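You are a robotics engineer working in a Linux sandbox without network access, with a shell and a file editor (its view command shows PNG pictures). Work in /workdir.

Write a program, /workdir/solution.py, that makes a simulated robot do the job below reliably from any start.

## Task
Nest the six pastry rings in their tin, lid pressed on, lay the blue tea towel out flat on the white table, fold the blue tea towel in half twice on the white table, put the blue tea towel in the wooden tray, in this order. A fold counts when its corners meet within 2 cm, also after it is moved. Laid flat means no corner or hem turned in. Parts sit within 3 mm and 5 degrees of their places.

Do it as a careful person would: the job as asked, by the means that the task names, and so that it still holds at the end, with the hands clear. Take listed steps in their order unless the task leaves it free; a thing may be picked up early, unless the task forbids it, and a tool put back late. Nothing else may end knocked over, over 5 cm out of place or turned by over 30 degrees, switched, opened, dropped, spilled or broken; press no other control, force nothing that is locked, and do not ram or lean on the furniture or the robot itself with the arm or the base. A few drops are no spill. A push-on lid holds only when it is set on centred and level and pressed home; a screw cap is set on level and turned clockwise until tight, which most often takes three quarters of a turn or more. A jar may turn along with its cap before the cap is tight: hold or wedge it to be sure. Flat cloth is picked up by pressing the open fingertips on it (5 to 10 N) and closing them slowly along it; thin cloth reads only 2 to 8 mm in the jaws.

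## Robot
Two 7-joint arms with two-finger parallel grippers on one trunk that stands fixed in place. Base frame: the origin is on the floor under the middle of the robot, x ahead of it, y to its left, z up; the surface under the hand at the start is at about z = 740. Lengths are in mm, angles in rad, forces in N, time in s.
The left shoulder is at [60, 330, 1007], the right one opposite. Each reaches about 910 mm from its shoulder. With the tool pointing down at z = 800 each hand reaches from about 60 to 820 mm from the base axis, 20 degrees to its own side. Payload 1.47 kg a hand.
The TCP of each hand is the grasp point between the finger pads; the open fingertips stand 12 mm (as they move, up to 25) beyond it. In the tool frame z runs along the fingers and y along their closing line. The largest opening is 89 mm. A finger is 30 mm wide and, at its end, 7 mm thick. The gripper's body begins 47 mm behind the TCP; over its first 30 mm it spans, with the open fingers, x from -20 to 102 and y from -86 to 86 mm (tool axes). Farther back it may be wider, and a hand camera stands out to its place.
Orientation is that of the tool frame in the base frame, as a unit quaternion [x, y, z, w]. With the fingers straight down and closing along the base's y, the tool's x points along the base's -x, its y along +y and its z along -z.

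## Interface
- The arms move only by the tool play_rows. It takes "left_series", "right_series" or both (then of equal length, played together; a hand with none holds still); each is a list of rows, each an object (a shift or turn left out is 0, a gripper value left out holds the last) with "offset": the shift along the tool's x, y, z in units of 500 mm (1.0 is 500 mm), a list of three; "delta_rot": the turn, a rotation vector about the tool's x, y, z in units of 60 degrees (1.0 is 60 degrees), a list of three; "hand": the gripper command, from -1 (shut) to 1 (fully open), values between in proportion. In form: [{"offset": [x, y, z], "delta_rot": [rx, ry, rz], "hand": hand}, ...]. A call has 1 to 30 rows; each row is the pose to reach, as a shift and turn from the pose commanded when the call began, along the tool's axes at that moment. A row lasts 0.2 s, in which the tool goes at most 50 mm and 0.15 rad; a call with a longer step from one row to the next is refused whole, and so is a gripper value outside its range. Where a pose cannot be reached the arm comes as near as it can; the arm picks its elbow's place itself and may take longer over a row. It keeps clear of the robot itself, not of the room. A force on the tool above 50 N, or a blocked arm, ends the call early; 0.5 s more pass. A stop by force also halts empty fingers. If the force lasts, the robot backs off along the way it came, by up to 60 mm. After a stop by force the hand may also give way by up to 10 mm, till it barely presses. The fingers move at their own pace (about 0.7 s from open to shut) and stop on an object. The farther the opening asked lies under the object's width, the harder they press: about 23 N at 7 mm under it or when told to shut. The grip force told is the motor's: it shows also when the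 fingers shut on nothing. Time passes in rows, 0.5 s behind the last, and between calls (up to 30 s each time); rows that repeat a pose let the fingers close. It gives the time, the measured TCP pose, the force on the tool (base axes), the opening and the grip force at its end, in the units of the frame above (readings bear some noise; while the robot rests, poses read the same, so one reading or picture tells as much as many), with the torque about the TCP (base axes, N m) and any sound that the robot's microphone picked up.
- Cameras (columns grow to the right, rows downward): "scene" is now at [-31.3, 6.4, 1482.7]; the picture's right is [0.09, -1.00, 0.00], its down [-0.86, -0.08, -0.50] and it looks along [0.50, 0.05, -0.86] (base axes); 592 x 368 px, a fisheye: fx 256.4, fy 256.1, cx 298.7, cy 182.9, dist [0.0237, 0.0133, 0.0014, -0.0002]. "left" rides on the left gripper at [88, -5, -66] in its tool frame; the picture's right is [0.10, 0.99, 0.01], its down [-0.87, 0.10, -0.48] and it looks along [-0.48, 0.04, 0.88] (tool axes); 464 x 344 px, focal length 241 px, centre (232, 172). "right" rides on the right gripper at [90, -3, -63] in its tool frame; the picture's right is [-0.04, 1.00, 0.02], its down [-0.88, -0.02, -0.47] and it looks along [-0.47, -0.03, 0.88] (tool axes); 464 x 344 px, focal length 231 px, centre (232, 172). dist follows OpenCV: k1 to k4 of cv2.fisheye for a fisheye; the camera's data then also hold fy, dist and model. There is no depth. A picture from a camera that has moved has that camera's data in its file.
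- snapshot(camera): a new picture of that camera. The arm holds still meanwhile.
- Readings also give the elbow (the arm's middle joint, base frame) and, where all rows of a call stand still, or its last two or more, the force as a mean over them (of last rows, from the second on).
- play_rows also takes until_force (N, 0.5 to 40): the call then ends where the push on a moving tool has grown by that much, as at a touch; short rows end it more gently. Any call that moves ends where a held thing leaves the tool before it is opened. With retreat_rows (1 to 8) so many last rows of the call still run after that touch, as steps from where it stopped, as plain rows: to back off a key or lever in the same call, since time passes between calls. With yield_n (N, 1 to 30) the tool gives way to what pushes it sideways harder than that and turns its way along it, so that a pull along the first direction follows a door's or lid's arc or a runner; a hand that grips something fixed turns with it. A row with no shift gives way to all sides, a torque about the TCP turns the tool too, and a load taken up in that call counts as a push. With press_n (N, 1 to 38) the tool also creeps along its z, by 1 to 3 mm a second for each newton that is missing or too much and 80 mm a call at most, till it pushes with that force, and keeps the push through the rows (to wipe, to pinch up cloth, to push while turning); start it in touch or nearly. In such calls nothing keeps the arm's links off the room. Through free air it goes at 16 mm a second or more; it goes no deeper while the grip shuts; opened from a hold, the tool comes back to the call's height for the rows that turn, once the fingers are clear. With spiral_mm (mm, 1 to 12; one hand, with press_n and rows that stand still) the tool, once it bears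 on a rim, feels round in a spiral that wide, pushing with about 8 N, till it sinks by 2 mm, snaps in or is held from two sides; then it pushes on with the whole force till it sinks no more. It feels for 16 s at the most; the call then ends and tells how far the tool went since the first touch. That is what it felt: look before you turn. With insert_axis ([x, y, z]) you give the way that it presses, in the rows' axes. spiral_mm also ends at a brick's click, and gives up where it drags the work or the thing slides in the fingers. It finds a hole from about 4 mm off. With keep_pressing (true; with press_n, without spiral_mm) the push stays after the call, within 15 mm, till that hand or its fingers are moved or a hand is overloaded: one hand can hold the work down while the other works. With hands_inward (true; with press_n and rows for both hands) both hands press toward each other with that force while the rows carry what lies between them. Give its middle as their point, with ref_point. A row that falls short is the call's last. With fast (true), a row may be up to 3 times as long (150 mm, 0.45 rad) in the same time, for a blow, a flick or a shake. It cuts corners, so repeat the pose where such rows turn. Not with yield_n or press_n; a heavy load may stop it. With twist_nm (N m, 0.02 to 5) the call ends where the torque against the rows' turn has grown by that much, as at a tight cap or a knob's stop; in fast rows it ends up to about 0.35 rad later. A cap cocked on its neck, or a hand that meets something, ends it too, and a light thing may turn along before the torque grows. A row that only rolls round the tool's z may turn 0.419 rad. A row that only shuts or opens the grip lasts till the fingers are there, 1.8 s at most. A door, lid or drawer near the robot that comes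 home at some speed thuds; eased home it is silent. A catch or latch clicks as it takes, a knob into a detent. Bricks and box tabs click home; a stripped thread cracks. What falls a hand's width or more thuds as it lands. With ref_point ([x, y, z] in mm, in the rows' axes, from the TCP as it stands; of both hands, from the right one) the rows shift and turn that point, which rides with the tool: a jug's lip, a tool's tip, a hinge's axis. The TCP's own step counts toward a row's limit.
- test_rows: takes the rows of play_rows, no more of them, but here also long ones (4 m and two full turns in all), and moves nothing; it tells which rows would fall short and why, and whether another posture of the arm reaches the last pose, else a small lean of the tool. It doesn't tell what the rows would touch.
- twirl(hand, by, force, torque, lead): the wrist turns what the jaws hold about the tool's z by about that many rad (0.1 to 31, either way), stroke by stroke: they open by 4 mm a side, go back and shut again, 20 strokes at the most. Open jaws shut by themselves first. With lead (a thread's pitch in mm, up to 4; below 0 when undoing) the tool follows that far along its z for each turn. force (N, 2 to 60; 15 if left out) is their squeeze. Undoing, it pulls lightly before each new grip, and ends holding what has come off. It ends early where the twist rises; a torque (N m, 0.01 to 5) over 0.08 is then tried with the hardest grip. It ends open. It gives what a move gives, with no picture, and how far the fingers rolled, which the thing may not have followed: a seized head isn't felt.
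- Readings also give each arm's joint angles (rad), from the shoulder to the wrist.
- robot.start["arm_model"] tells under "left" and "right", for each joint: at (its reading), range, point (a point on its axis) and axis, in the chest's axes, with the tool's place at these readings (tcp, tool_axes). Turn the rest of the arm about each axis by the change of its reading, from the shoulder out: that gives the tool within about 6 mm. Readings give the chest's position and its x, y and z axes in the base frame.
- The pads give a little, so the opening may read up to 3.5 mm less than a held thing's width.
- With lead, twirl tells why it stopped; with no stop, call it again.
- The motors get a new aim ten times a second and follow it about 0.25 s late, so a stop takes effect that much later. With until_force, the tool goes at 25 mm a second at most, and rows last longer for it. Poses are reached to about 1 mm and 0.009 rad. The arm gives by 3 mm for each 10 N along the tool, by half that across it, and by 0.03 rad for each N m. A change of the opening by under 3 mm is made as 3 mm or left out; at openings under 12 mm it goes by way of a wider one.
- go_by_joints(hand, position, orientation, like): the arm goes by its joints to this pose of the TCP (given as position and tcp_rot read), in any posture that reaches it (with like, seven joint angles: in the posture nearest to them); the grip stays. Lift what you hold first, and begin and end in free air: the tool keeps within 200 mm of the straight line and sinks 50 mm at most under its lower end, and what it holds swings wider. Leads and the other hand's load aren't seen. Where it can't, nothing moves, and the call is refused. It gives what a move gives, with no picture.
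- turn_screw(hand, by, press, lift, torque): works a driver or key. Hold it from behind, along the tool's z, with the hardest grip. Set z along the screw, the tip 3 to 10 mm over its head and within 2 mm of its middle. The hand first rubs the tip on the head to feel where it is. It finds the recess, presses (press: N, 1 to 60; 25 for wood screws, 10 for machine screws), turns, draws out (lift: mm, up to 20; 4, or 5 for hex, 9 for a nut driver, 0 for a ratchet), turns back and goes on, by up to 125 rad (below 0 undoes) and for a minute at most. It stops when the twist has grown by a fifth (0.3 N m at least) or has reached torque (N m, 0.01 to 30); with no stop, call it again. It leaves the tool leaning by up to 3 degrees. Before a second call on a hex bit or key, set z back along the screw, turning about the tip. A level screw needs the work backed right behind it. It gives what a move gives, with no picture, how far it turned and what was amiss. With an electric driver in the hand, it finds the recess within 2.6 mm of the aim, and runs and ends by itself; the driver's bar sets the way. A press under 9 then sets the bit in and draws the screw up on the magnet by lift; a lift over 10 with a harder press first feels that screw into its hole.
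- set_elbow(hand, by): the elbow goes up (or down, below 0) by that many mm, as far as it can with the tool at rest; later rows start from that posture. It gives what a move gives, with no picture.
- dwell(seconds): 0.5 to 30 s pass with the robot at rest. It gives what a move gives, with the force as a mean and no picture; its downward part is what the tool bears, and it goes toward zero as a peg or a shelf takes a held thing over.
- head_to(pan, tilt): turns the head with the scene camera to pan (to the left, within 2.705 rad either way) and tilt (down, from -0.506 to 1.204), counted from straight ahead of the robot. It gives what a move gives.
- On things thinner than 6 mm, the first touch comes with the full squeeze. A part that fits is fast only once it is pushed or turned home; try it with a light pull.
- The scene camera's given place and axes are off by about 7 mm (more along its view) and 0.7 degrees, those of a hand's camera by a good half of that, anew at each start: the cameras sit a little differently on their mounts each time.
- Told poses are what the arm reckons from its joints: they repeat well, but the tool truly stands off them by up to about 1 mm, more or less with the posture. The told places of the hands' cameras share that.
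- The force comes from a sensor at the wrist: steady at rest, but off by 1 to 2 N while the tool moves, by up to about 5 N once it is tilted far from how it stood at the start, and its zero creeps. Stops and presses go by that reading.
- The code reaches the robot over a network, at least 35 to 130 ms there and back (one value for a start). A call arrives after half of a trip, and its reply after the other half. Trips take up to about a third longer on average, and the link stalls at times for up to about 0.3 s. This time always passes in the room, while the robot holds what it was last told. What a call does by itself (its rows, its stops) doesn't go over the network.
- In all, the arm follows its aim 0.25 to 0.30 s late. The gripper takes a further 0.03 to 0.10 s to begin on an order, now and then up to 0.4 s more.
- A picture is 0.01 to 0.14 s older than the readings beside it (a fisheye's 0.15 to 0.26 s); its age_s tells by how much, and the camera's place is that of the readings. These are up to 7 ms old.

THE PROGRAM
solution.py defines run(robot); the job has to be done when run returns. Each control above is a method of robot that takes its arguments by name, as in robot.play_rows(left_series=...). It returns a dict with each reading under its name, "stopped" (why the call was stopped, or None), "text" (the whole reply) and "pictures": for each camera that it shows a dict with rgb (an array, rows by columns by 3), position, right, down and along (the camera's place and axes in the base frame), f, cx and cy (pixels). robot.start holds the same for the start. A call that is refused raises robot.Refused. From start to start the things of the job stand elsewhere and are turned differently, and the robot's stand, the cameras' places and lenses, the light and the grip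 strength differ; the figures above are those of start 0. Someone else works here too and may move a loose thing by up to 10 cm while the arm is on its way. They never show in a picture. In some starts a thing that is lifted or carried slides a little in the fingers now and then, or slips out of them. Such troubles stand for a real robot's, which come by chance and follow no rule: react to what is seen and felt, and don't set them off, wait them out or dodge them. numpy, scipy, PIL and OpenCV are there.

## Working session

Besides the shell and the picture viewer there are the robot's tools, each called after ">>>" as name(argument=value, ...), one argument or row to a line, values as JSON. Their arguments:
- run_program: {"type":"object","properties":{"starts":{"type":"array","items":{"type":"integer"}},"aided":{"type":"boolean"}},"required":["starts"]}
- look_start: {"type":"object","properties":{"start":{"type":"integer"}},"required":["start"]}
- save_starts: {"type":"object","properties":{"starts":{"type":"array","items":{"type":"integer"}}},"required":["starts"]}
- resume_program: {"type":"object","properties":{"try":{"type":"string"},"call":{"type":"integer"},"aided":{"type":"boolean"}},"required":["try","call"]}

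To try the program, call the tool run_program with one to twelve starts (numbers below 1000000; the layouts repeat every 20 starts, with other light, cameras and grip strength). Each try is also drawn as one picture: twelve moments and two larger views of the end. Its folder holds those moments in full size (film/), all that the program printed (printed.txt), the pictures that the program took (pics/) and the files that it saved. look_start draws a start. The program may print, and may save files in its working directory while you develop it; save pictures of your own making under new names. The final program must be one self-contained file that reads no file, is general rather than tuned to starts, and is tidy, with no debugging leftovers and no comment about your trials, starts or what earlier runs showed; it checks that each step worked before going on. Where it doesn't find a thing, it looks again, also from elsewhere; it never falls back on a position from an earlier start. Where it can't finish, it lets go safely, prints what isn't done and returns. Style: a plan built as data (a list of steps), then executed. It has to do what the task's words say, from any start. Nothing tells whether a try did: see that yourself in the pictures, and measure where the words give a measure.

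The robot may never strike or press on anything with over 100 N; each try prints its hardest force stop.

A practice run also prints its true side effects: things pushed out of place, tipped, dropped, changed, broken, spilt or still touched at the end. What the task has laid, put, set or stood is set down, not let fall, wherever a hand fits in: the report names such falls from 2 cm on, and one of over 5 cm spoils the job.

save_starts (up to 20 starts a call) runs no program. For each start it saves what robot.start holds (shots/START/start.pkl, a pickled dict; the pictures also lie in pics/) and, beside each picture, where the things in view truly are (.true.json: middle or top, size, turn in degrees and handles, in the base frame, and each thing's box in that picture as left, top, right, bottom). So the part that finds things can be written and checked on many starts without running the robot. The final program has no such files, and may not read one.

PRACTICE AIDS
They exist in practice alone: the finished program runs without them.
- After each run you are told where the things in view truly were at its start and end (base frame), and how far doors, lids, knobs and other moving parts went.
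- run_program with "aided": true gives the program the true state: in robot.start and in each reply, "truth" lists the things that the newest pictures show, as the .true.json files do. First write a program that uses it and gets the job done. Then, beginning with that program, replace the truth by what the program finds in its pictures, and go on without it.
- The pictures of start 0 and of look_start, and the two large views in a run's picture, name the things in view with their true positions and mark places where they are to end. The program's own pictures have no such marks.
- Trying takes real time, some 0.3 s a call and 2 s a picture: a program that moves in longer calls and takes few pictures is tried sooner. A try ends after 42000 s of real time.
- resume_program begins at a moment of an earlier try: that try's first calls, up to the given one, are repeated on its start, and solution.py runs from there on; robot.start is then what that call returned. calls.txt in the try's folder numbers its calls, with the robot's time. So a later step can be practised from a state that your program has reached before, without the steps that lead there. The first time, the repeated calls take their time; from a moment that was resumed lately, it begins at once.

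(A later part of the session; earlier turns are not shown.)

View /workdir/view/a.png

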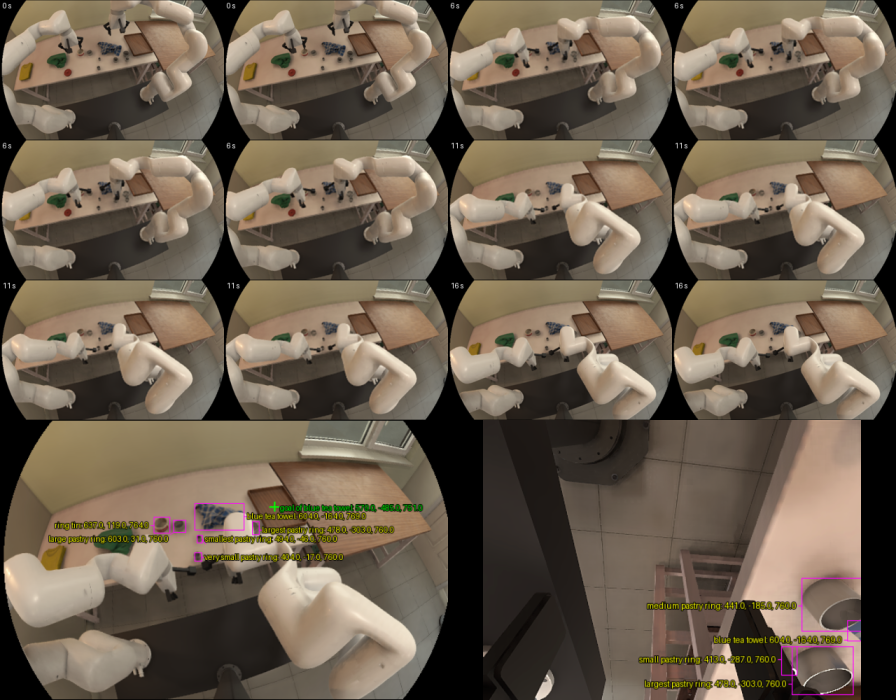

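```bash
cd /workdir && wc -l src/*.py && cat src/40_rig.py
```

```text
   59 src/00_head.py
   80 src/10_geometry.py
   90 src/20_view.py
   67 src/25_mount.py
  167 src/30_circles.py
   64 src/32_scene.py
  163 src/34_cloth.py
   49 src/35_arms.py
  134 src/40_rig.py
  134 src/50_bench.py
  256 src/60_tin.py
  147 src/70_hands.py
  455 src/72_towel.py
   58 src/90_plan.py
 1923 total
# ---------------------------------------------------------------- the robot


class Rig:
    """The robot, moved by tool poses in the base frame."""

    def __init__(self, robot):
        self.robot = robot
        self.now = robot.start
        self.mount = {}
        self.white = {}
        self.aim = {}
        for hand in HANDS:
            outward = bearing(self.position(hand)[:2] - SHOULDER[hand])
            wrist = self.now[f"{hand}_joint angles"][-1] + np.pi
            self.aim[hand] = self.measured(hand, outward + SIDE[hand] * wrist)

    def position(self, hand):
        return np.array(self.now[f"{hand}_position"], float)

    def axes(self, hand):
        return Rotation.from_quat(self.now[f"{hand}_tcp_rot"]).as_matrix()

    def opening(self, hand):
        return float(self.now[f"{hand}_gripper_width"])

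    def force(self, hand):
        return np.array(self.now[f"{hand}_contact_force"], float)

    def measured(self, hand, near_yaw=None):
        near_yaw = self.aim[hand][3] if near_yaw is None else near_yaw
        axes = self.axes(hand)
        lean = unit(axes[:2, 2]) * np.arccos(np.clip(-axes[2, 2], -1, 1))
        yaw = bearing(turn([-lean[1], lean[0], 0]) @ -axes[:, 0])
        position = self.position(hand)
        return pose(position, position[2], near_yaw + wrap(yaw - near_yaw), lean)

    def call(self, control, **arguments):
        try:
            reply = getattr(self.robot, control)(**arguments)
        except self.robot.Refused as refusal:
            raise Stuck(f"the robot refused: {refusal}") from refusal
        if "left_position" in reply:
            self.now = reply
        return reply

    def look(self, camera):
        picture = self.call("snapshot", camera=camera)["pictures"][camera]
        view = View(picture, self.mount.get(camera))
        view.white = self.white.get(camera)
        if camera in self.mount:
            view.hide_gripper(self.position(camera), self.axes(camera), self.opening(camera), 1.5)
        return view

    def rows(self, hand, path, openings=None):
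        origin, axes = self.aim[hand][:3], tool_axes(self.aim[hand])
        rows = [{"offset": ((tool[:3] - origin) @ axes / 500).tolist(),
                 "delta_rot": (turn_vector(axes.T @ tool_axes(tool)) * 3 / np.pi).tolist()}
                for tool in path]
        for row, opening in zip(rows, [] if openings is None else openings):
            row["hand"] = float(np.clip(2 * opening / OPEN - 1, -1, 1))
        return rows

    def paths(self, goals, step, hold=0):
        """Rows' poses through each hand's waypoints, at most `step` apart and in time with each other."""
        corners = np.array([np.vstack([self.aim[hand], goals[hand]]) for hand in goals])
        legs = []
        for start, end in zip(np.moveaxis(corners, 1, 0), np.moveaxis(corners, 1, 0)[1:]):
            way = np.linalg.norm((end - start).reshape(-1, 2, 3), axis=-1) / [step, 0.12]
            legs.extend(np.linspace(start, end, max(int(np.ceil(way.max() - 1e-6)), 1) + 1)[1:])
        return dict(zip(goals, np.moveaxis(np.array(legs + legs[-1:] * hold), 1, 0)))

    def move(self, goals, step=45.0, hold=0, opening=None, **options):
        """Take the hands through their waypoints; True unless they were stopped or fell well short."""
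        paths = self.paths(goals, step, hold)
        rest = np.arange(len(next(iter(paths.values()))))
        openings = None if opening is None else np.broadcast_to(opening, len(rest))
        elbows_raised = False
        while len(rest):
            part = rest[:30]
            series = {f"{hand}_series": self.rows(hand, path[part], None if opening is None else openings[part])
                      for hand, path in paths.items()}
            reply = self.call("play_rows", **series, **options)
            early = reply["stopped"] or "out of reach" in reply["text"]
            misses = np.max([self.off(hand, path[part]) for hand, path in paths.items()], axis=0)
            last = misses.argmin() if early else len(part) - 1
            for hand, path in paths.items():
                self.aim[hand] = path[part[last]].copy()
                self.follow(hand, 0.0 if early else 2.5)
            short = early and misses[last] > 12
            if reply["stopped"] or (short and elbows_raised):
                return False
            if short:
                self.raise_elbows()
                elbows_raised = True
            rest = rest[last if short else last + 1:]
        return True

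    def raise_elbows(self):
        """Elbows that have sunk inward get in the other arm's way."""
        for hand in HANDS:
            with suppress(Stuck):
                self.call("set_elbow", hand=hand, by=200)

    def off(self, hand, tools):
        """How far the hand is from each of these poses; a turn counts as the way of a point 100 mm out."""
        gaps = tools - self.measured(hand)
        return np.linalg.norm(np.hstack([gaps[:, :3], 100 * wrap(gaps[:, 3:])]), axis=1)

    def follow(self, hand, slack):
        """Rows count from the commanded pose: where the tool is not there, count from the tool."""
        measured = self.measured(hand)
        for part, limit in ((slice(0, 3), slack), (slice(3, 6), 0.02)):
            if distance(measured[part], self.aim[hand][part]) > limit:
                self.aim[hand][part] = measured[part]

    def relax(self, hand):
        """Bring a parked arm back to its easy posture, where it can."""
        if np.abs(np.subtract(self.now[f"{hand}_joint angles"], EASY_POSTURE)).max() > 0.6:
            with suppress(Stuck):
                self.call("go_by_joints", hand=hand, position=self.now[f"{hand}_position"],
                          orientation=self.now[f"{hand}_tcp_rot"], like=EASY_POSTURE)
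                self.follow(hand, 0.0)

    def go(self, hand, *waypoints, **options):
        return self.move({hand: waypoints}, **options)

    def shift(self, hands, xy=(0.0, 0.0), z=0.0, **options):
        return self.move({hand: shifted(self.aim[hand], xy, z) for hand in hands}, **options)

    def grip(self, hands, opening):
        self.shift(hands, opening=opening)
```

```bash
cd /workdir && cat src/70_hands.py
```

```text
# ---------------------------------------------------------------- handling the towel

HANG_DEPTH = 180.0
HANG = 485.0  # fingertips this far over the table hold the towel clear of it by a short edge
ELBOW_ROOM = 27.0  # what the fingers need around a corner
OVERHANG = 24.0  # how far the folded towel's loose ends are slid over the table's edge
ONE_PLEAT = 3.1  # shut jaws that read more than this hold several layers
EMPTY = 0.7  # shut jaws that read less than this hold no cloth
# By the number of folds: the depth and height from which the towel is looked at, its length along the lane and its width.
SHAPES = ((270, 260, TOWEL_LENGTH, TOWEL_WIDTH), (190, 170, TOWEL_LENGTH / 2, TOWEL_WIDTH),
          (160, 150, TOWEL_WIDTH / 2, TOWEL_LENGTH / 2))


def together(*stations):
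    """Each hand's waypoints, from stations that give a pose for each hand."""
    return {hand: [station[hand] for station in stations] for hand in stations[0]}


class Hands:
    """Pinches, carries and lets go of cloth."""

    def __init__(self, bench):
        self.bench, self.rig = bench, bench.rig
        self.holding = set()

    def spot(self, hand, xy, height, yaw=None, lean=(0.0, 0.0)):
        yaw = within_wrist(hand, xy, self.rig.aim[hand][3] if yaw is None else yaw)
        return reaching(hand, xy, self.bench.z + height, yaw, lean)

    def tips(self, hand):
        return self.rig.position(hand) + fingertip(0) * self.rig.axes(hand)[:, 2]

    def across(self, hand, tip, turned=1.0):
        """The yaw at which the jaws close along a tip's middle line, nearest to so many right angles of outward turn."""
        yaws = yaw_choices(hand, tip.place, bearing(tip.inward) + np.pi / 2)
        return min(yaws, key=lambda yaw: abs(yaw - SIDE[hand] * turned * np.pi / 2))

    def span(self):
        return distance(self.tips("left"), self.tips("right"))

    def resting(self, hand, xy, yaw, opening, lean=(0.0, 0.0)):
        """The pose in which the lowest corner of the open fingertips is just over the table."""
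        tool = self.spot(hand, xy, 0, yaw, lean)
        dip = np.abs(tool_axes(tool)[2, :2]) @ [FINGER_WIDTH / 2, opening / 2]
        return tips_at(xy, self.bench.z + 3.5 + dip, yaw, tool[4:], opening)

    def pinch(self, shapes, opening):
        """Press the open fingertips on the cloth and close them; shapes give each hand's pose by opening."""
        rig = self.rig
        openings = np.r_[[opening] * 4, np.linspace(opening, 0, int(opening / 5.5) + 1)[1:], 0, 0]
        paths = {hand: [shape(width) for width in openings] for hand, shape in shapes.items()}
        self.carry({hand: [shifted(path[0], z=70), path[0]] for hand, path in paths.items()}, step=25, opening=opening)
        rig.move(paths, opening=openings, press_n=7)
        if any(rig.opening(hand) > 18 for hand in shapes):
            rig.grip(shapes, opening)
            raise Stuck("the fingers closed on something other than the towel")
        self.holding |= set(shapes)
        self.carry({hand: shifted(path[-1], z=22) for hand, path in paths.items()})

    def scoop(self, tips, turned, opening, rise=0.0):
        """Pinch at tips: the inner finger pins the cloth, and the outer one sweeps the tip up to it."""
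        def shape(hand, width):
            tip, tilt = tips[hand], min(np.arcsin(min(rise / (width + FINGER_THICKNESS), 1.0)), 0.36)
            middle = tip.place + (opening - 6 - np.cos(tilt) * width / 2) * tip.inward
            tool = self.resting(hand, middle, self.across(hand, tip, turned), opening, tilt * tip.inward)
            return shifted(tool, z=np.sin(tilt) * (width - opening) / 2)

        self.pinch({hand: partial(shape, hand) for hand in tips}, opening)

    def gather(self, grips, opening, floor=0.0):
        """Pinch up a pleat between both fingers; grips give each hand's place and yaw."""
        tools = {hand: shifted(self.resting(hand, *grip, opening), z=floor) for hand, grip in grips.items()}
        self.pinch({hand: lambda _, tool=tool: tool for hand, tool in tools.items()}, opening)

    def clasp(self, hand, corner, side):
        """Take all layers by their faces at the overhanging left (1) or right (-1) corner; gives where the finger went in."""
        table, tilt = self.bench.table, 0.5
        inward, yaw = -side * table.axes[1], table.yaw + SIDE[hand] * np.pi
        places = [table.place((-FINGER_WIDTH / 2 - gap, table.local(corner)[1])) for gap in range(4, 15, 2)]
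        wrist = places[0] - 100 * inward - SHOULDER[hand]
        back = max(np.sqrt(max(LEAST_REACH ** 2 - wrist[1] ** 2, 0)) - wrist[0], 0) / WRIST_LENGTH * -table.axes[0]

        def jaws(ahead, height, width=OPEN):
            middle = place + (ahead + np.cos(tilt) * width / 2) * inward - min(height, 0) * back
            return tips_at(middle, self.bench.z + height + np.sin(tilt) * width / 2, yaw, tilt * inward + back, width)

        for place in places:
            self.carry({hand: [jaws(-15, 30), jaws(-15, 8)]}, step=20, opening=OPEN)
            if self.rig.go(hand, jaws(-15, -26), step=5, until_force=5):
                break
        else:
            raise Stuck("the finger did not get past the table's edge")
        self.carry({hand: [jaws(16, -26), jaws(20, -14), jaws(26, -3), jaws(35, 7)]}, step=7)
        widths = np.linspace(OPEN, 0, 9)[1:]
        self.holding.add(hand)
        self.carry({hand: [jaws(35, 7, width) for width in widths]}, opening=widths)
        return place

    def carry(self, goals, step=30.0, **options):
        if not self.rig.move(goals, step=step, **options):
            raise Stuck(self.rig.now["stopped"] or "an arm did not get to its place")
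        if any(self.rig.opening(hand) < EMPTY for hand in self.holding):
            raise Stuck("the towel is not in the grip")

    def stretch(self, limit):
        """Draw the hands this far apart, or till the cloth between them is just taut; gives their distance."""
        rig = self.rig
        apart = unit((self.tips("left") - self.tips("right"))[:2])
        slack = (rig.force("right") - rig.force("left"))[:2] @ apart
        for _ in range(6):
            way = max(limit - self.span(), 2.0) / 2 * apart
            if rig.move({hand: shifted(rig.aim[hand], SIDE[hand] * way) for hand in HANDS}, step=3, until_force=1.3):
                break
            if (rig.force("right") - rig.force("left"))[:2] @ apart - slack > 1.0:
                self.carry({hand: shifted(rig.aim[hand], -3.5 * SIDE[hand] * apart) for hand in HANDS})
                break
        return self.span()

    def press(self, tips, floor=0.0, pull=0.0, turned=1.0):
        """Stroke outward over tips with the shut fingers, press on them and draw them outward by `pull`."""
        def pads(inset, height=0.0):
            return {hand: shifted(self.resting(hand, tip.place + inset * tip.inward, self.across(hand, tip, turned), 0),
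                                  z=floor + height) for hand, tip in tips.items()}

        self.carry(together(pads(48, 55), pads(48, 20)), step=25, opening=0)
        self.carry(together(pads(48, 6), pads(48, 6), pads(16, 6)), step=10)
        self.rig.move(together(*[pads(16)] * 7, *[pads(16 - pull)] * 3, pads(16 - pull / 2)), step=3, press_n=6)
        self.carry(pads(16 - pull / 2, 60))

    def slide(self, start, goal, ahead, hands=HANDS):
        """Press lightly on the towel, this far ahead of a frame's origin, and slide it to another frame."""
        across, turned, opening = (135, 1, 40) if len(hands) == 2 else (0, 2, 80)

        def pressing(frame, height=2.0):
            return {hand: shifted(self.resting(hand, frame.place((ahead, across * SIDE[hand])),
                                               frame.yaw + SIDE[hand] * turned * np.pi / 2, opening), z=height)
                    for hand in hands}

        self.carry(together(pressing(start, 60), pressing(start, 5)), opening=opening)
        self.rig.move(together(*[pressing(start)] * 6, pressing(goal), pressing(goal)), step=10, press_n=4.5)
        self.rig.shift(hands, z=60)

    def release(self, hands, opening):
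        self.rig.grip(hands, opening)
        self.holding -= set(hands)
```

```bash
cd /workdir && cat src/72_towel.py src/90_plan.py
```

```text
class TowelWork:
    """Spreads the towel in the lane between the tin and the tray, folds it and puts it away."""

    def __init__(self, bench):
        self.bench, self.rig, self.hands = bench, bench.rig, Hands(bench)
        self.tried = []  # the tips at which the towel, as it lies, did not come up
        self.tray_home = None  # where the tray belongs, while it is elsewhere

    @cached_property
    def lane(self):
        """The frame of the free lane: from the front edge, along its middle."""
        bench = self.bench
        left = bench.table.local(bench.tin.centre)[1] - LID_RADIUS
        right = bench.table.local(bench.tray.place(rectangle(TRAY_SIZE)))[:, 1].max()
        return Frame(bench.table.place((0, max((left + right) / 2, left - TOWEL_WIDTH / 2 - 55))), bench.table.yaw)

    def abreast(self, depth, height, span, turns=(1, 1), lean=0.0, swing=0.0, tilts=(0.0, 0.0), across=0.0):
        """Both hands side by side over the lane.

        turns: each wrist's outward turn, in right angles. lean: the fingers point ahead by this much.
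        swing: the pair is turned about its middle. tilts: each hand's fingers point inward by this much.
        """
        line = Frame(self.lane.place((depth, across)), self.lane.yaw + swing)
        return {hand: self.hands.spot(hand, line.place((0, SIDE[hand] * span / 2)), height,
                                      line.yaw + SIDE[hand] * turned * np.pi / 2, (lean, -SIDE[hand] * inward) @ line.axes)
                for hand, turned, inward in zip(HANDS, turns, tilts)}

    # Looking

    def border(self, views, centre=None, half=380.0, cell=1.5, height=3.0):
        grid = Grid.around(self.lane.place((250, 0)) if centre is None else centre, half, cell)
        return outline(towel_mask(views, grid, self.bench.z + height, self.bench.table), grid)

    def look_down(self, hand, xy, height, yaw):
        """A picture of a place from a hand that stands this high."""
        self.hands.carry({hand: self.hands.spot(hand, xy + (45 - 0.3 * height) * heading(yaw), height, yaw)},
                         step=45, hold=1, opening=OPEN)
        return self.rig.look(hand)

    def survey(self, depth, height, across=0.0):
        """Pictures from both hands over the lane."""
        self.hands.carry(self.abreast(depth, height, 250, tilts=(0.35, 0.35), across=across), step=45, hold=1, opening=OPEN)
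        return [self.rig.look(hand) for hand in HANDS]

    def sheet(self, folds, slack=14.0):
        """The towel's outline in the lane, which has to be that of so many folds, and the pictures that show it."""
        depth, height, length, width = SHAPES[folds]
        views = self.survey(depth, height)
        across = self.lane.local(self.border(views))[:, 1].mean()
        if abs(across) > 50:
            views = self.survey(depth, height, across)
        sheet = fit_sheet(self.border(views), self.lane.yaw)
        for near, far in ((0, 1), (3, 2)):
            side = sheet.corners[near] - sheet.corners[far]
            if folds and self.lane.local(sheet.corners[near])[0] < 5 and np.linalg.norm(side) > length - OVERHANG - 24:
                sheet.corners[near] = sheet.corners[far] + (length - 2) * unit(side)
        if not sheet.measures(length, width, slack) or self.bench.off_tray(sheet.corners).min() < 0:
            raise Stuck("the towel does not lie " + ("squarely folded" if folds else "flat"))
        return sheet, views

    # Finding a short edge

    def room(self, xy):
        """How far a place lies from the tin, the tray and the drop in front of the table."""
        bench = self.bench
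        return min(distance(xy, bench.tin.centre) - LID_RADIUS, bench.off_tray(xy), bench.table.local(xy)[0] + 15)

    def take_tip(self, hand, tip, turned):
        """Look at a tip from close by and pinch it; if it stays down, reach lower with the outer finger."""
        for rise in (0.0, 3.5):
            view = self.look_down(hand, tip.place, 125, self.hands.across(hand, tip, turned))
            border = self.border([view], tip.place, 130, 1.0)
            outward = border @ -tip.inward - 3 * np.maximum(np.linalg.norm(border - tip.place, axis=1) - 30, 0)
            close = tip_at(border, int(outward.argmax()))
            if distance(close.place, tip.place) > 55 or self.room(close.place) < ELBOW_ROOM - 7:
                raise Stuck("the towel's tip was no longer in its place")
            with suppress(Stuck):
                return self.hands.scoop({hand: close}, turned, 52, rise)
            self.hands.release([hand], 52)
        raise Stuck("the towel's tip did not come up")

    def take_any_tip(self, middle):
        """Pinch a tip, if possible an open corner of one layer, or else the towel's middle; gives the hand."""
        bench = self.bench
        bench.park("left")
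        views = [self.look_down("right", middle + (0, 10), 360, -np.pi / 2)]
        border = self.border(views, middle)

        def strain(tip, hand):
            return max(distance(tip.place, SHOULDER[hand]) - FULL_REACH, 0) - 0.02 * SIDE[hand] * self.lane.local(tip.place)[1]

        def merit(choice):
            tip = choice[0]
            misses = sum(distance(tip.place, place) < 40 for place in self.tried)
            return (1000 * corner_likeness(views, tip, bench.z + 3) - 0.4 * self.lane.local(tip.place)[0]
                    - strain(*choice) - 400 * misses)

        choices = [(tip, min(HANDS, key=partial(strain, tip))) for tip in find_tips(border) if self.room(tip.place) > ELBOW_ROOM]
        if not choices:
            self.hands.gather({"right": (border.mean(axis=0), -np.pi / 2)}, 60, floor=TRAY_FLOOR + 5)
            return "right"
        for spare in range(min(len(choices), 3))[::-1]:
            tip, hand = max(choices, key=merit)
            self.tried.append(tip.place)
            bench.park(OTHER[hand])
            self.take_tip(hand, tip, 0)
            if self.rig.opening(hand) < ONE_PLEAT or not spare:
                return hand
            self.rig.shift([hand], z=-12)
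            self.hands.release([hand], 52)
            self.rig.shift([hand], z=70)

    def take_lowest_corner(self, hand):
        """Draw the lowest corner of the hanging towel out over the table and pinch it; gives how far it hung."""
        hands, lane, holder, side = self.hands, self.lane, OTHER[hand], SIDE[hand]

        def held(across, height):
            return hands.spot(holder, lane.place((140, side * across)), height, lane.yaw - 0.4 * side)

        aside, yaw = lane.place((140, side * 310)), lane.yaw + side * 1.5 * np.pi
        hands.carry({holder: [hands.spot(holder, hands.tips(holder), 130), held(60, 600)],
                     hand: [hands.spot(hand, lane.place((200, side * 350)), 240),
                            hands.spot(hand, aside, 240, yaw, 0.55 * heading(yaw))]})
        self.tried.clear()
        hands.release([hand], OPEN)
        plane = Grid((-160, 200), (160, 550), 2.0)
        squares = blue_squares(hanging_dye(self.rig.look(hand), hands.tips(holder), lane.axes[0], plane), plane)
        length = plane.xy[squares, 1].max(initial=280) + 12
        hands.carry({holder: [held(140, length + 40), held(0, length - 40), held(-230, length - 215)]}, step=25)
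        view = self.look_down(hand, lane.place((140, side * 90)), 250, yaw)
        tip = farthest_tip(self.border([view], lane.place((140, side * 60)), 250), side * lane.axes[1])
        if side * lane.local(tip.place)[1] < -30 or self.room(tip.place) < ELBOW_ROOM:
            raise Stuck("the towel's lowest corner did not come to lie in the open")
        self.take_tip(hand, tip, 2)
        return length

    def open_tips(self, view):
        """The tips that lie free in front of the hands."""
        return [tip for tip in find_tips(self.border([view]))
                if self.lane.local(tip.place)[0] < 260 and self.room(tip.place) > ELBOW_ROOM]

    def lay_loose_corners(self, length):
        """Spread the hands and trail the towel's loose corners onto the table behind them.

        The hand next to the uppermost corner keeps its hold and is given; the other one lets go.
        """
        hands, lane = self.hands, self.lane

        def ridge(depth, height, span):
            return {hand: hands.spot(hand, lane.place((depth, SIDE[hand] * span / 2 - 15)), height) for hand in HANDS}

        hands.carry(ridge(90, 350, hands.span()))
        span = hands.stretch(min(length - 15, 480))
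        hands.carry(together(ridge(20, 350, span), ridge(100, 270, span), ridge(350, 125, span)), step=25)
        tips = [lane.local(tip.place) for tip in self.open_tips(self.rig.look("scene"))]
        keeper = HANDS[int(min(tips, key=tuple)[1] < -15)] if tips else min(HANDS, key=self.rig.opening)
        self.lay_down(OTHER[keeper])
        return keeper

    def lay_down(self, hand):
        """Lay one hand's part of the towel down at the back, and raise the hand."""
        hands, place = self.hands, self.lane.place((330, 145 * SIDE[hand] - 15))
        hands.carry({hand: hands.spot(hand, place, 40)})
        hands.release([hand], 50)
        hands.carry({hand: hands.spot(hand, place, 180)}, step=45)

    def take_next_corner(self, hand):
        """Pinch the loose corner that shares a short edge with the other hand's; False if it does not show."""
        lane, held = self.lane, self.hands.tips(OTHER[hand])
        view = self.look_down(hand, lane.place((160, -40 * SIDE[hand])), 250, lane.yaw + SIDE[hand] * np.pi)

        def misfit(tip):
            return abs(distance(at(tip.place, self.bench.z), held) - TOWEL_WIDTH + 70) + 50 * abs(tip.angle - np.pi / 2)

        tips = [tip for tip in self.open_tips(view) if misfit(tip) < 75]
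        if tips:
            self.take_tip(hand, min(tips, key=misfit), 1)
        else:
            self.bench.park(hand)
        return bool(tips)

    def take_short_edge(self, middle):
        """Pass the towel from hand to hand till they have the corners of a short edge; gives the hand that had its first."""
        keeper = self.take_any_tip(middle)
        for _ in range(7):
            length = self.take_lowest_corner(OTHER[keeper])
            if length > TOWEL_LENGTH - 20:
                keeper = self.lay_loose_corners(length)
                if not self.take_next_corner(OTHER[keeper]):
                    continue
                if self.rig.opening(keeper) < ONE_PLEAT:
                    return keeper
            keeper = OTHER[keeper]
            self.hands.carry({keeper: self.hands.spot(keeper, self.lane.place((160, 70 * SIDE[keeper])), 110)})
            self.lay_down(OTHER[keeper])
        raise Stuck("no short edge of the towel was found")

    def hang(self, span, limit, turns):
        """Raise the towel by two corners and draw them apart; gives the span at which to carry it."""
        self.hands.carry(self.abreast(HANG_DEPTH, HANG, span, turns))
        return self.hands.stretch(limit)

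    def hanging_width(self):
        top, plane = at(self.lane.place((HANG_DEPTH, 0)), self.bench.z + HANG), Grid((-220, 90), (220, 240), 3.0)
        dye = ndimage.uniform_filter(hanging_dye(self.rig.look("scene"), top, self.lane.axes[1], plane), 5)
        mask = largest_patch(ndimage.grey_closing(dye, 7) > max(0.15, 0.3 * np.percentile(dye, 99)))
        return mask.sum(axis=0).mean() * plane.cell

    def untwist(self, keeper):
        """Turn the hand whose corner was not seen till the towel hangs wide; gives the hands' span and turns."""
        self.hands.carry(self.abreast(HANG_DEPTH, 220, 250, [0.5 if hand == keeper else 1 for hand in HANDS]))
        widths = {}
        for turned in (0.7, 3):
            turns = tuple(turned if hand == keeper else 1.2 for hand in HANDS)
            span = self.hang(235, 265, turns)
            widths[span, turns] = self.hanging_width()
            if widths[span, turns] > TOWEL_WIDTH - 32:
                break
        span, turns = max(widths, key=widths.get)
        self.hands.carry(self.abreast(HANG_DEPTH, HANG, span, turns))
        return span, turns

    def take_corners(self, depth, end):
        """Pinch both corners of the towel's far (1) or near (-1) end, sliding it clear first; False unless they lie open."""
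        for needed in (ELBOW_ROOM, ELBOW_ROOM, ELBOW_ROOM - 5):
            border = self.border(self.survey(depth, 200))
            tips = {hand: farthest_tip(border, (end, SIDE[hand]) @ self.lane.axes) for hand in HANDS}
            left, right = (tips[hand].place for hand in HANDS)
            if abs(distance(left, right) - TOWEL_WIDTH + 12) > 24 or not all(tip.square for tip in tips.values()):
                break
            if min(self.room(left), self.room(right)) > needed:
                self.hands.scoop(tips, 1, 44)
                return True
            start = Frame((left + right) / 2, bearing(left - right) - np.pi / 2)
            aside = np.clip(-self.lane.local(start.origin)[1], -40, 40)
            self.hands.slide(start, Frame(start.place((30, aside)), self.lane.yaw), -40 * end)
        return False

    def open_out(self, middle):
        """Get hold of a short edge and trail the other one flat over the table."""
        span, turns = self.untwist(self.take_short_edge(middle))
        self.hands.carry(together(*[self.abreast(depth, height, span, turns) for depth, height in
                                    ((490, 475), (240, 360), (-30, 200), (130, 120), (130, 30))]))
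        self.hands.release(HANDS, 50)
        self.hands.carry(self.abreast(130, 140, span, turns), step=45)

    # Laying out, folding and putting away

    def lay_flat(self):
        """Take the towel up by two open corners and draw it flat over the table's front edge."""
        hands = self.hands
        self.bench.park(*HANDS)
        border = self.border([self.rig.look("scene")], half=600, cell=3.0)
        nearly_flat = cv2.contourArea(border.astype(np.float32)) > 0.8 * TOWEL_LENGTH * TOWEL_WIDTH
        if not (nearly_flat and self.take_corners(120, -1)):
            self.open_out(border.mean(axis=0))
            if not self.take_corners(220, 1):
                raise Stuck("the towel's far corners do not lie open")
        span = self.hang(265, 300, (1, 1))
        hands.carry(together(*[self.abreast(depth, height, span, (turned, turned), lean) for depth, height, turned, lean in (
            (-45, HANG, 1, 0), (-45, 420, 1, 0), (60, 370, 1, 0), (240, 180, 1, 0), (410, 50, 1.3, 0), (480, 16, 1.5, 0.4))]))
        hands.release(HANDS, 30)
        self.rig.shift(HANDS, z=35, opening=60)

    def draw_back(self):
        """Draw the flat towel back by its near end, which unrolls the tips that were pinched."""
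        start = self.sheet(0, 30)[0].frame
        self.hands.slide(start, Frame(start.place((-24, 0)), start.yaw), 38 - TOWEL_LENGTH / 2)

    def square_up(self):
        """Press the corners flat by pairs, and draw out the shorter diagonal till the towel lies square."""
        for round_ in range(3):
            sheet, _ = self.sheet(0, 16)
            pairs = sorted(({"left": sheet.tip(index + 2), "right": sheet.tip(index)} for index in (0, 1)),
                           key=lambda pair: distance(pair["left"].place, pair["right"].place))
            short, long = (distance(pair["left"].place, pair["right"].place) for pair in pairs)
            if not round_:
                self.hands.press(pairs[1])
            elif long - short < 9:
                return
            self.hands.press(pairs[0], pull=min(0.4 * (long - short), 9))

    def spread(self):
        self.lay_flat()
        self.draw_back()
        self.square_up()

    def check_flat(self):
        if self.sheet(0)[0].blunt[1:3].max() > 13:
            raise Stuck("a corner of the towel is turned in")

    def fold(self):
        """Lift the towel by the middles of its long edges and draw both halves over the front edge together."""
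        hands, lane = self.hands, self.lane
        sheet, views = self.sheet(0)
        left, right = edge_middles(views, sheet.corners, self.bench.z + 3)
        crease = Frame((left + right) / 2, (2 * sheet.frame.yaw + bearing(left - right) - np.pi / 2) / 3)
        span, drop = distance(left, right) - 32, TOWEL_LENGTH / 2
        hands.gather({hand: (crease.place((ahead, SIDE[hand] * span / 2)), crease.yaw + SIDE[hand] * np.pi / 2)
                      for hand, ahead in zip(HANDS, (0.5, -2.5))}, 46)
        held, end = partial(self.abreast, span=span - 3), drop + 75
        hands.carry({hand: shifted(self.rig.aim[hand], -2 * SIDE[hand] * crease.axes[1], drop - 20) for hand in HANDS})
        hands.carry(together(held(lane.local(crease.origin)[0], drop + 25), held(-45, drop + 25), held(-45, drop - 50),
                             held(40, drop - 75), held(end - 110, 55, lean=-0.2), held(end - 30, 25, lean=-0.5),
                             held(end, 12, lean=-0.5)), step=25)
        hands.release(HANDS, 26)
        hands.carry(together(held(end + 22, 52, lean=-0.5), held(end, 130)))

    def slide_to_edge(self, folds, across=-10):
        """Slide the folded towel till its loose ends overhang the table; gives its corners."""
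        lane, length = self.lane, SHAPES[folds][2]
        for _ in range(4):
            sheet, _ = self.sheet(folds, 20)
            if np.abs(lane.local(sheet.corners[[0, 3]])[:, 0] + OVERHANG).max() < 9:
                return sheet.corners
            goal = Frame(lane.place((length / 2 - OVERHANG - 3, across)), lane.yaw)
            if folds == 1:
                self.hands.slide(sheet.frame, goal, -35)
            else:
                self.bench.park("left")
                self.hands.slide(sheet.frame, goal, -15, ["right"])
        raise Stuck("the towel did not slide to the table's edge")

    def lying_end(self):
        """The frame of the end that lies on the table below the hands: its origin is the right corner."""
        lane = self.lane
        depth, across = lane.local(self.border([self.rig.look(hand) for hand in HANDS], lane.place((100, 0)), 220, 1.0)).T
        end = (depth < depth.min() + 25) & (np.abs(across) < 70)
        side = (np.abs(depth - depth.min() - 40) < 20) & (across < 0)
        if end.sum() < 20 or not side.any():
            raise Stuck("the towel's end did not come to lie on the table")
        slope, offset = np.polyfit(across[end], depth[end], 1)
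        right = np.median(across[side])
        return Frame(lane.place((offset + slope * right, right)), lane.yaw - slope)

    def fold_again(self):
        """Lift the folded towel by one side, trail the other side onto the table and lay the first back on it."""
        hands, lane = self.hands, self.lane
        _, _, crease, loose = self.slide_to_edge(1)
        edge, width = Frame(loose, bearing(crease - loose)), distance(crease, loose)
        swings = np.linspace(-np.pi / 2, 0, 6)
        hands.carry(together(*[self.abreast(130, 150, 290, (2.5, 1), swing=swing) for swing in swings[[2, 0]]]), step=45)
        hands.carry({"left": hands.spot("left", crease, 100), "right": hands.spot("right", loose, 100)})
        beside = hands.clasp("right", loose, 1)
        hands.scoop({"left": Tip(crease, unit((-1, -1) @ edge.axes), np.pi / 2)}, 1.5, 46, 1.5)
        grips = {"left": np.array([27, width - 31]), "right": np.array([36, edge.local(beside)[0] - 3])}
        held = partial(self.abreast, span=grips["left"][1] - grips["right"][1] - 3, turns=(3, 1), tilts=(0.25, 0))
        hands.carry(together(held(130, 200, swing=swings[0]), *[held(130, 335, swing=swing) for swing in swings]), step=25)
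        hands.carry(together(held(-45, 335), held(-45, 250), held(40, 225), held(325, 125)), step=25)
        end = self.lying_end()

        def over(ahead, height, lean, turns=(2.5, 1)):
            return {hand: hands.spot(hand, end.place(grips[hand] + (ahead, 9)), height, end.yaw + SIDE[hand] * turned * np.pi / 2,
                                     (lean, tilt) @ end.axes) for hand, turned, tilt in zip(HANDS, turns, (-0.25, 0))}

        hands.carry(over(100, 110, 0, (3, 1)), step=15, hold=1)
        end = self.lying_end()
        hands.carry(together(over(60, 85, 0.2), over(20, 50, 0.4)), step=15)
        hands.carry(over(0, 20, 0.5), step=10, hold=1)
        hands.release(HANDS, 30)
        hands.carry(over(-25, 50, 0.5), opening=70)
        hands.carry(over(20, 130, 0))
        hands.press({"right": Tip(end.origin, unit((1, 1) @ end.axes), np.pi / 2)}, floor=4)

    def slide_tray(self, *route):
        """Take the tray by the wall that faces the lane and slide it through these frames."""
        bench, hands, rig = self.bench, self.hands, self.rig

        def at_wall(tray, height=16):
            return hands.spot("right", tray.place((-30, (TRAY_SIZE[1] - TRAY_WALL) / 2 - 3)), height, tray.yaw - np.pi)

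        bench.travel({"right": at_wall(bench.tray, 40)}, opening=46)
        if not rig.go("right", at_wall(bench.tray), step=5, until_force=5):
            raise Stuck("the fingers did not get over the tray's wall")
        rig.grip(["right"], 0)
        if rig.opening("right") > EMPTY:
            rig.go("right", *map(at_wall, route), step=20, hold=1)
        rig.grip(["right"], 30)
        rig.shift(["right"], z=60)
        bench.look_at_tray(route[-1])
        if distance(bench.tray.origin, route[-1].origin) > 25:
            raise Stuck("the tray did not slide along")
        bench.tray = route[-1]

    def tray_route(self):
        """The tray's way from beside the lane, behind the towel, till it lies across the lane."""
        stations = [*np.linspace((350, -320, 0), (350, -130, np.pi / 2), 7), (295, -10, np.pi / 2)]
        return [Frame(self.lane.place((depth, across)), self.lane.yaw + turned) for depth, across, turned in stations]

    def put_away(self):
        """Draw the tray up, take the folded towel by both of its open corners and trail it in."""
        bench, hands, lane = self.bench, self.hands, self.lane
        corners = self.slide_to_edge(2, lane.local(bench.table.origin)[1])
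        bench.find_tray()
        self.tray_home = bench.tray
        self.slide_tray(*self.tray_route())

        start = lane.local(corners[[0, 3]].mean(axis=0))
        goal = lane.local(bench.tray.place((0, TOWEL_WIDTH / 4 - 9)))

        def held(edge, ahead, height, span):
            return self.abreast(edge[0] + 5 + ahead, height, span, (2, 2), tilts=(0.5, 0.5), across=edge[1])

        bench.travel(held(start, 0, 100, 260))
        for hand, corner in zip(HANDS, corners[[3, 0]]):
            hands.clasp(hand, corner, SIDE[hand])
            self.rig.shift([hand], -14 * SIDE[hand] * lane.axes[1], 4)
        span, rise = hands.span(), ((20, 45), (72, 100), (150, 150), (175, 170), (175, 220))
        hands.carry(together(*[held(start, *stage, span) for stage in rise]), step=20)
        hands.carry(together(*[held(goal, *stage, span) for stage in rise[::-1]]), step=20)
        hands.carry(held(goal, 0, 22, span + 4), step=10, hold=1)
        hands.release(HANDS, 30)
        hands.carry(held(goal, 0, 56, 200), opening=70)
        hands.carry(held(goal, 20, 110, 260))
        hands.press({hand: Tip(lane.place(goal + (0, SIDE[hand] * TOWEL_LENGTH / 4)), unit((1, -SIDE[hand]) @ lane.axes), np.pi / 2)
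                     for hand in HANDS}, floor=TRAY_FLOOR + 4, turned=2.5)

    def check_put_away(self):
        bench = self.bench
        view = bench.find_tray()
        sheet = fit_sheet(self.border([view], bench.tray.origin, 260, height=TRAY_FLOOR + 5), bench.tray.yaw)
        if not sheet.measures(TOWEL_LENGTH / 2, TOWEL_WIDTH / 2, 24) or bench.off_tray(sheet.corners).max() > 0:
            raise Stuck("the towel does not lie folded in the tray")

    def return_tray(self):
        if self.tray_home:
            self.bench.find_tray()
            route = [self.tray_home, *self.tray_route()]
            reached = np.argmin([distance(frame.origin, self.bench.tray.origin) for frame in route[1:]])
            self.slide_tray(*route[reached::-1])
            self.tray_home = None

    def let_go(self):
        """Bring what the hands still hold of the towel down in the lane, put the tray back and clear the hands."""
        hands, rig = self.hands, self.rig

        def bring(depth, height):
            way = self.lane.place((depth, 0)) - np.mean([hands.tips(hand)[:2] for hand in hands.holding], axis=0)
            rig.move({hand: hands.spot(hand, hands.tips(hand)[:2] + way, height) for hand in hands.holding}, step=30)

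        with suppress(Stuck):
            self.bench.park(*set(HANDS) - hands.holding)
        if any(hands.tips(hand)[2] > self.bench.z + 60 for hand in hands.holding):
            bring(150, 430)
            for hand in [hand for hand in hands.holding if rig.opening(hand) < EMPTY]:
                hands.release([hand], OPEN)
                self.bench.park(hand)
            if hands.holding:
                bring(380, 65 if len(hands.holding) == 2 else 35)
        if hands.holding:
            hands.release(list(hands.holding), 50)
        self.return_tray()
        self.bench.park(*HANDS)


# ---------------------------------------------------------------- the plan


@dataclass
class Step:
    """A step of the job. Its functions raise Stuck where they fail.

    check: looks whether the step's result holds; the steps without one test theirs as they go.
    """
    name: str
    work: Callable
    let_go: Callable
    tries: int
    check: Optional[Callable] = None


def make_plan(bench):
    tin, towel, park = TinWork(bench), TowelWork(bench), partial(bench.park, *HANDS)
    return [
        Step("look over the table", bench.explore, park, 3),
        *[Step(f"nest the {name} ring", partial(tin.nest, radius), tin.let_go, 7)
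          for name, radius in zip(RING_NAMES, RING_RADII)],
        Step("press the lid on", tin.close, tin.let_go, 7),
        Step("lay the towel out flat", towel.spread, towel.let_go, 10, towel.check_flat),
        Step("fold the towel in half", towel.fold, towel.let_go, 5, partial(towel.sheet, 1)),
        Step("fold the towel in half again", towel.fold_again, towel.let_go, 5, partial(towel.sheet, 2)),
        Step("put the towel in the tray", towel.put_away, towel.let_go, 4, towel.check_put_away),
        Step("slide the tray back to its place", towel.return_tray, park, 4, towel.check_put_away),
        Step("clear the hands", park, park, 2),
    ]


def succeeds(step, action):
    try:
        if action:
            action()
    except Stuck as trouble:
        print(f"{step.name}: {trouble}")
        return False
    return True


def run(robot):
    """Work through the plan; after a failure, go on behind the last step whose result still holds."""
    plan, done = make_plan(Bench(robot)), 0
    while done < len(plan):
        step = plan[done]
        if succeeds(step, step.work) and succeeds(step, step.check):
            done += 1
            continue
        succeeds(step, step.let_go)
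        step.tries -= 1
        if not step.tries:
            print("Not done:", "; ".join(step.name for step in plan[done:-1]))
            return
        while done and not succeeds(plan[done - 1], plan[done - 1].check):
            done -= 1
    print("Done.")
```

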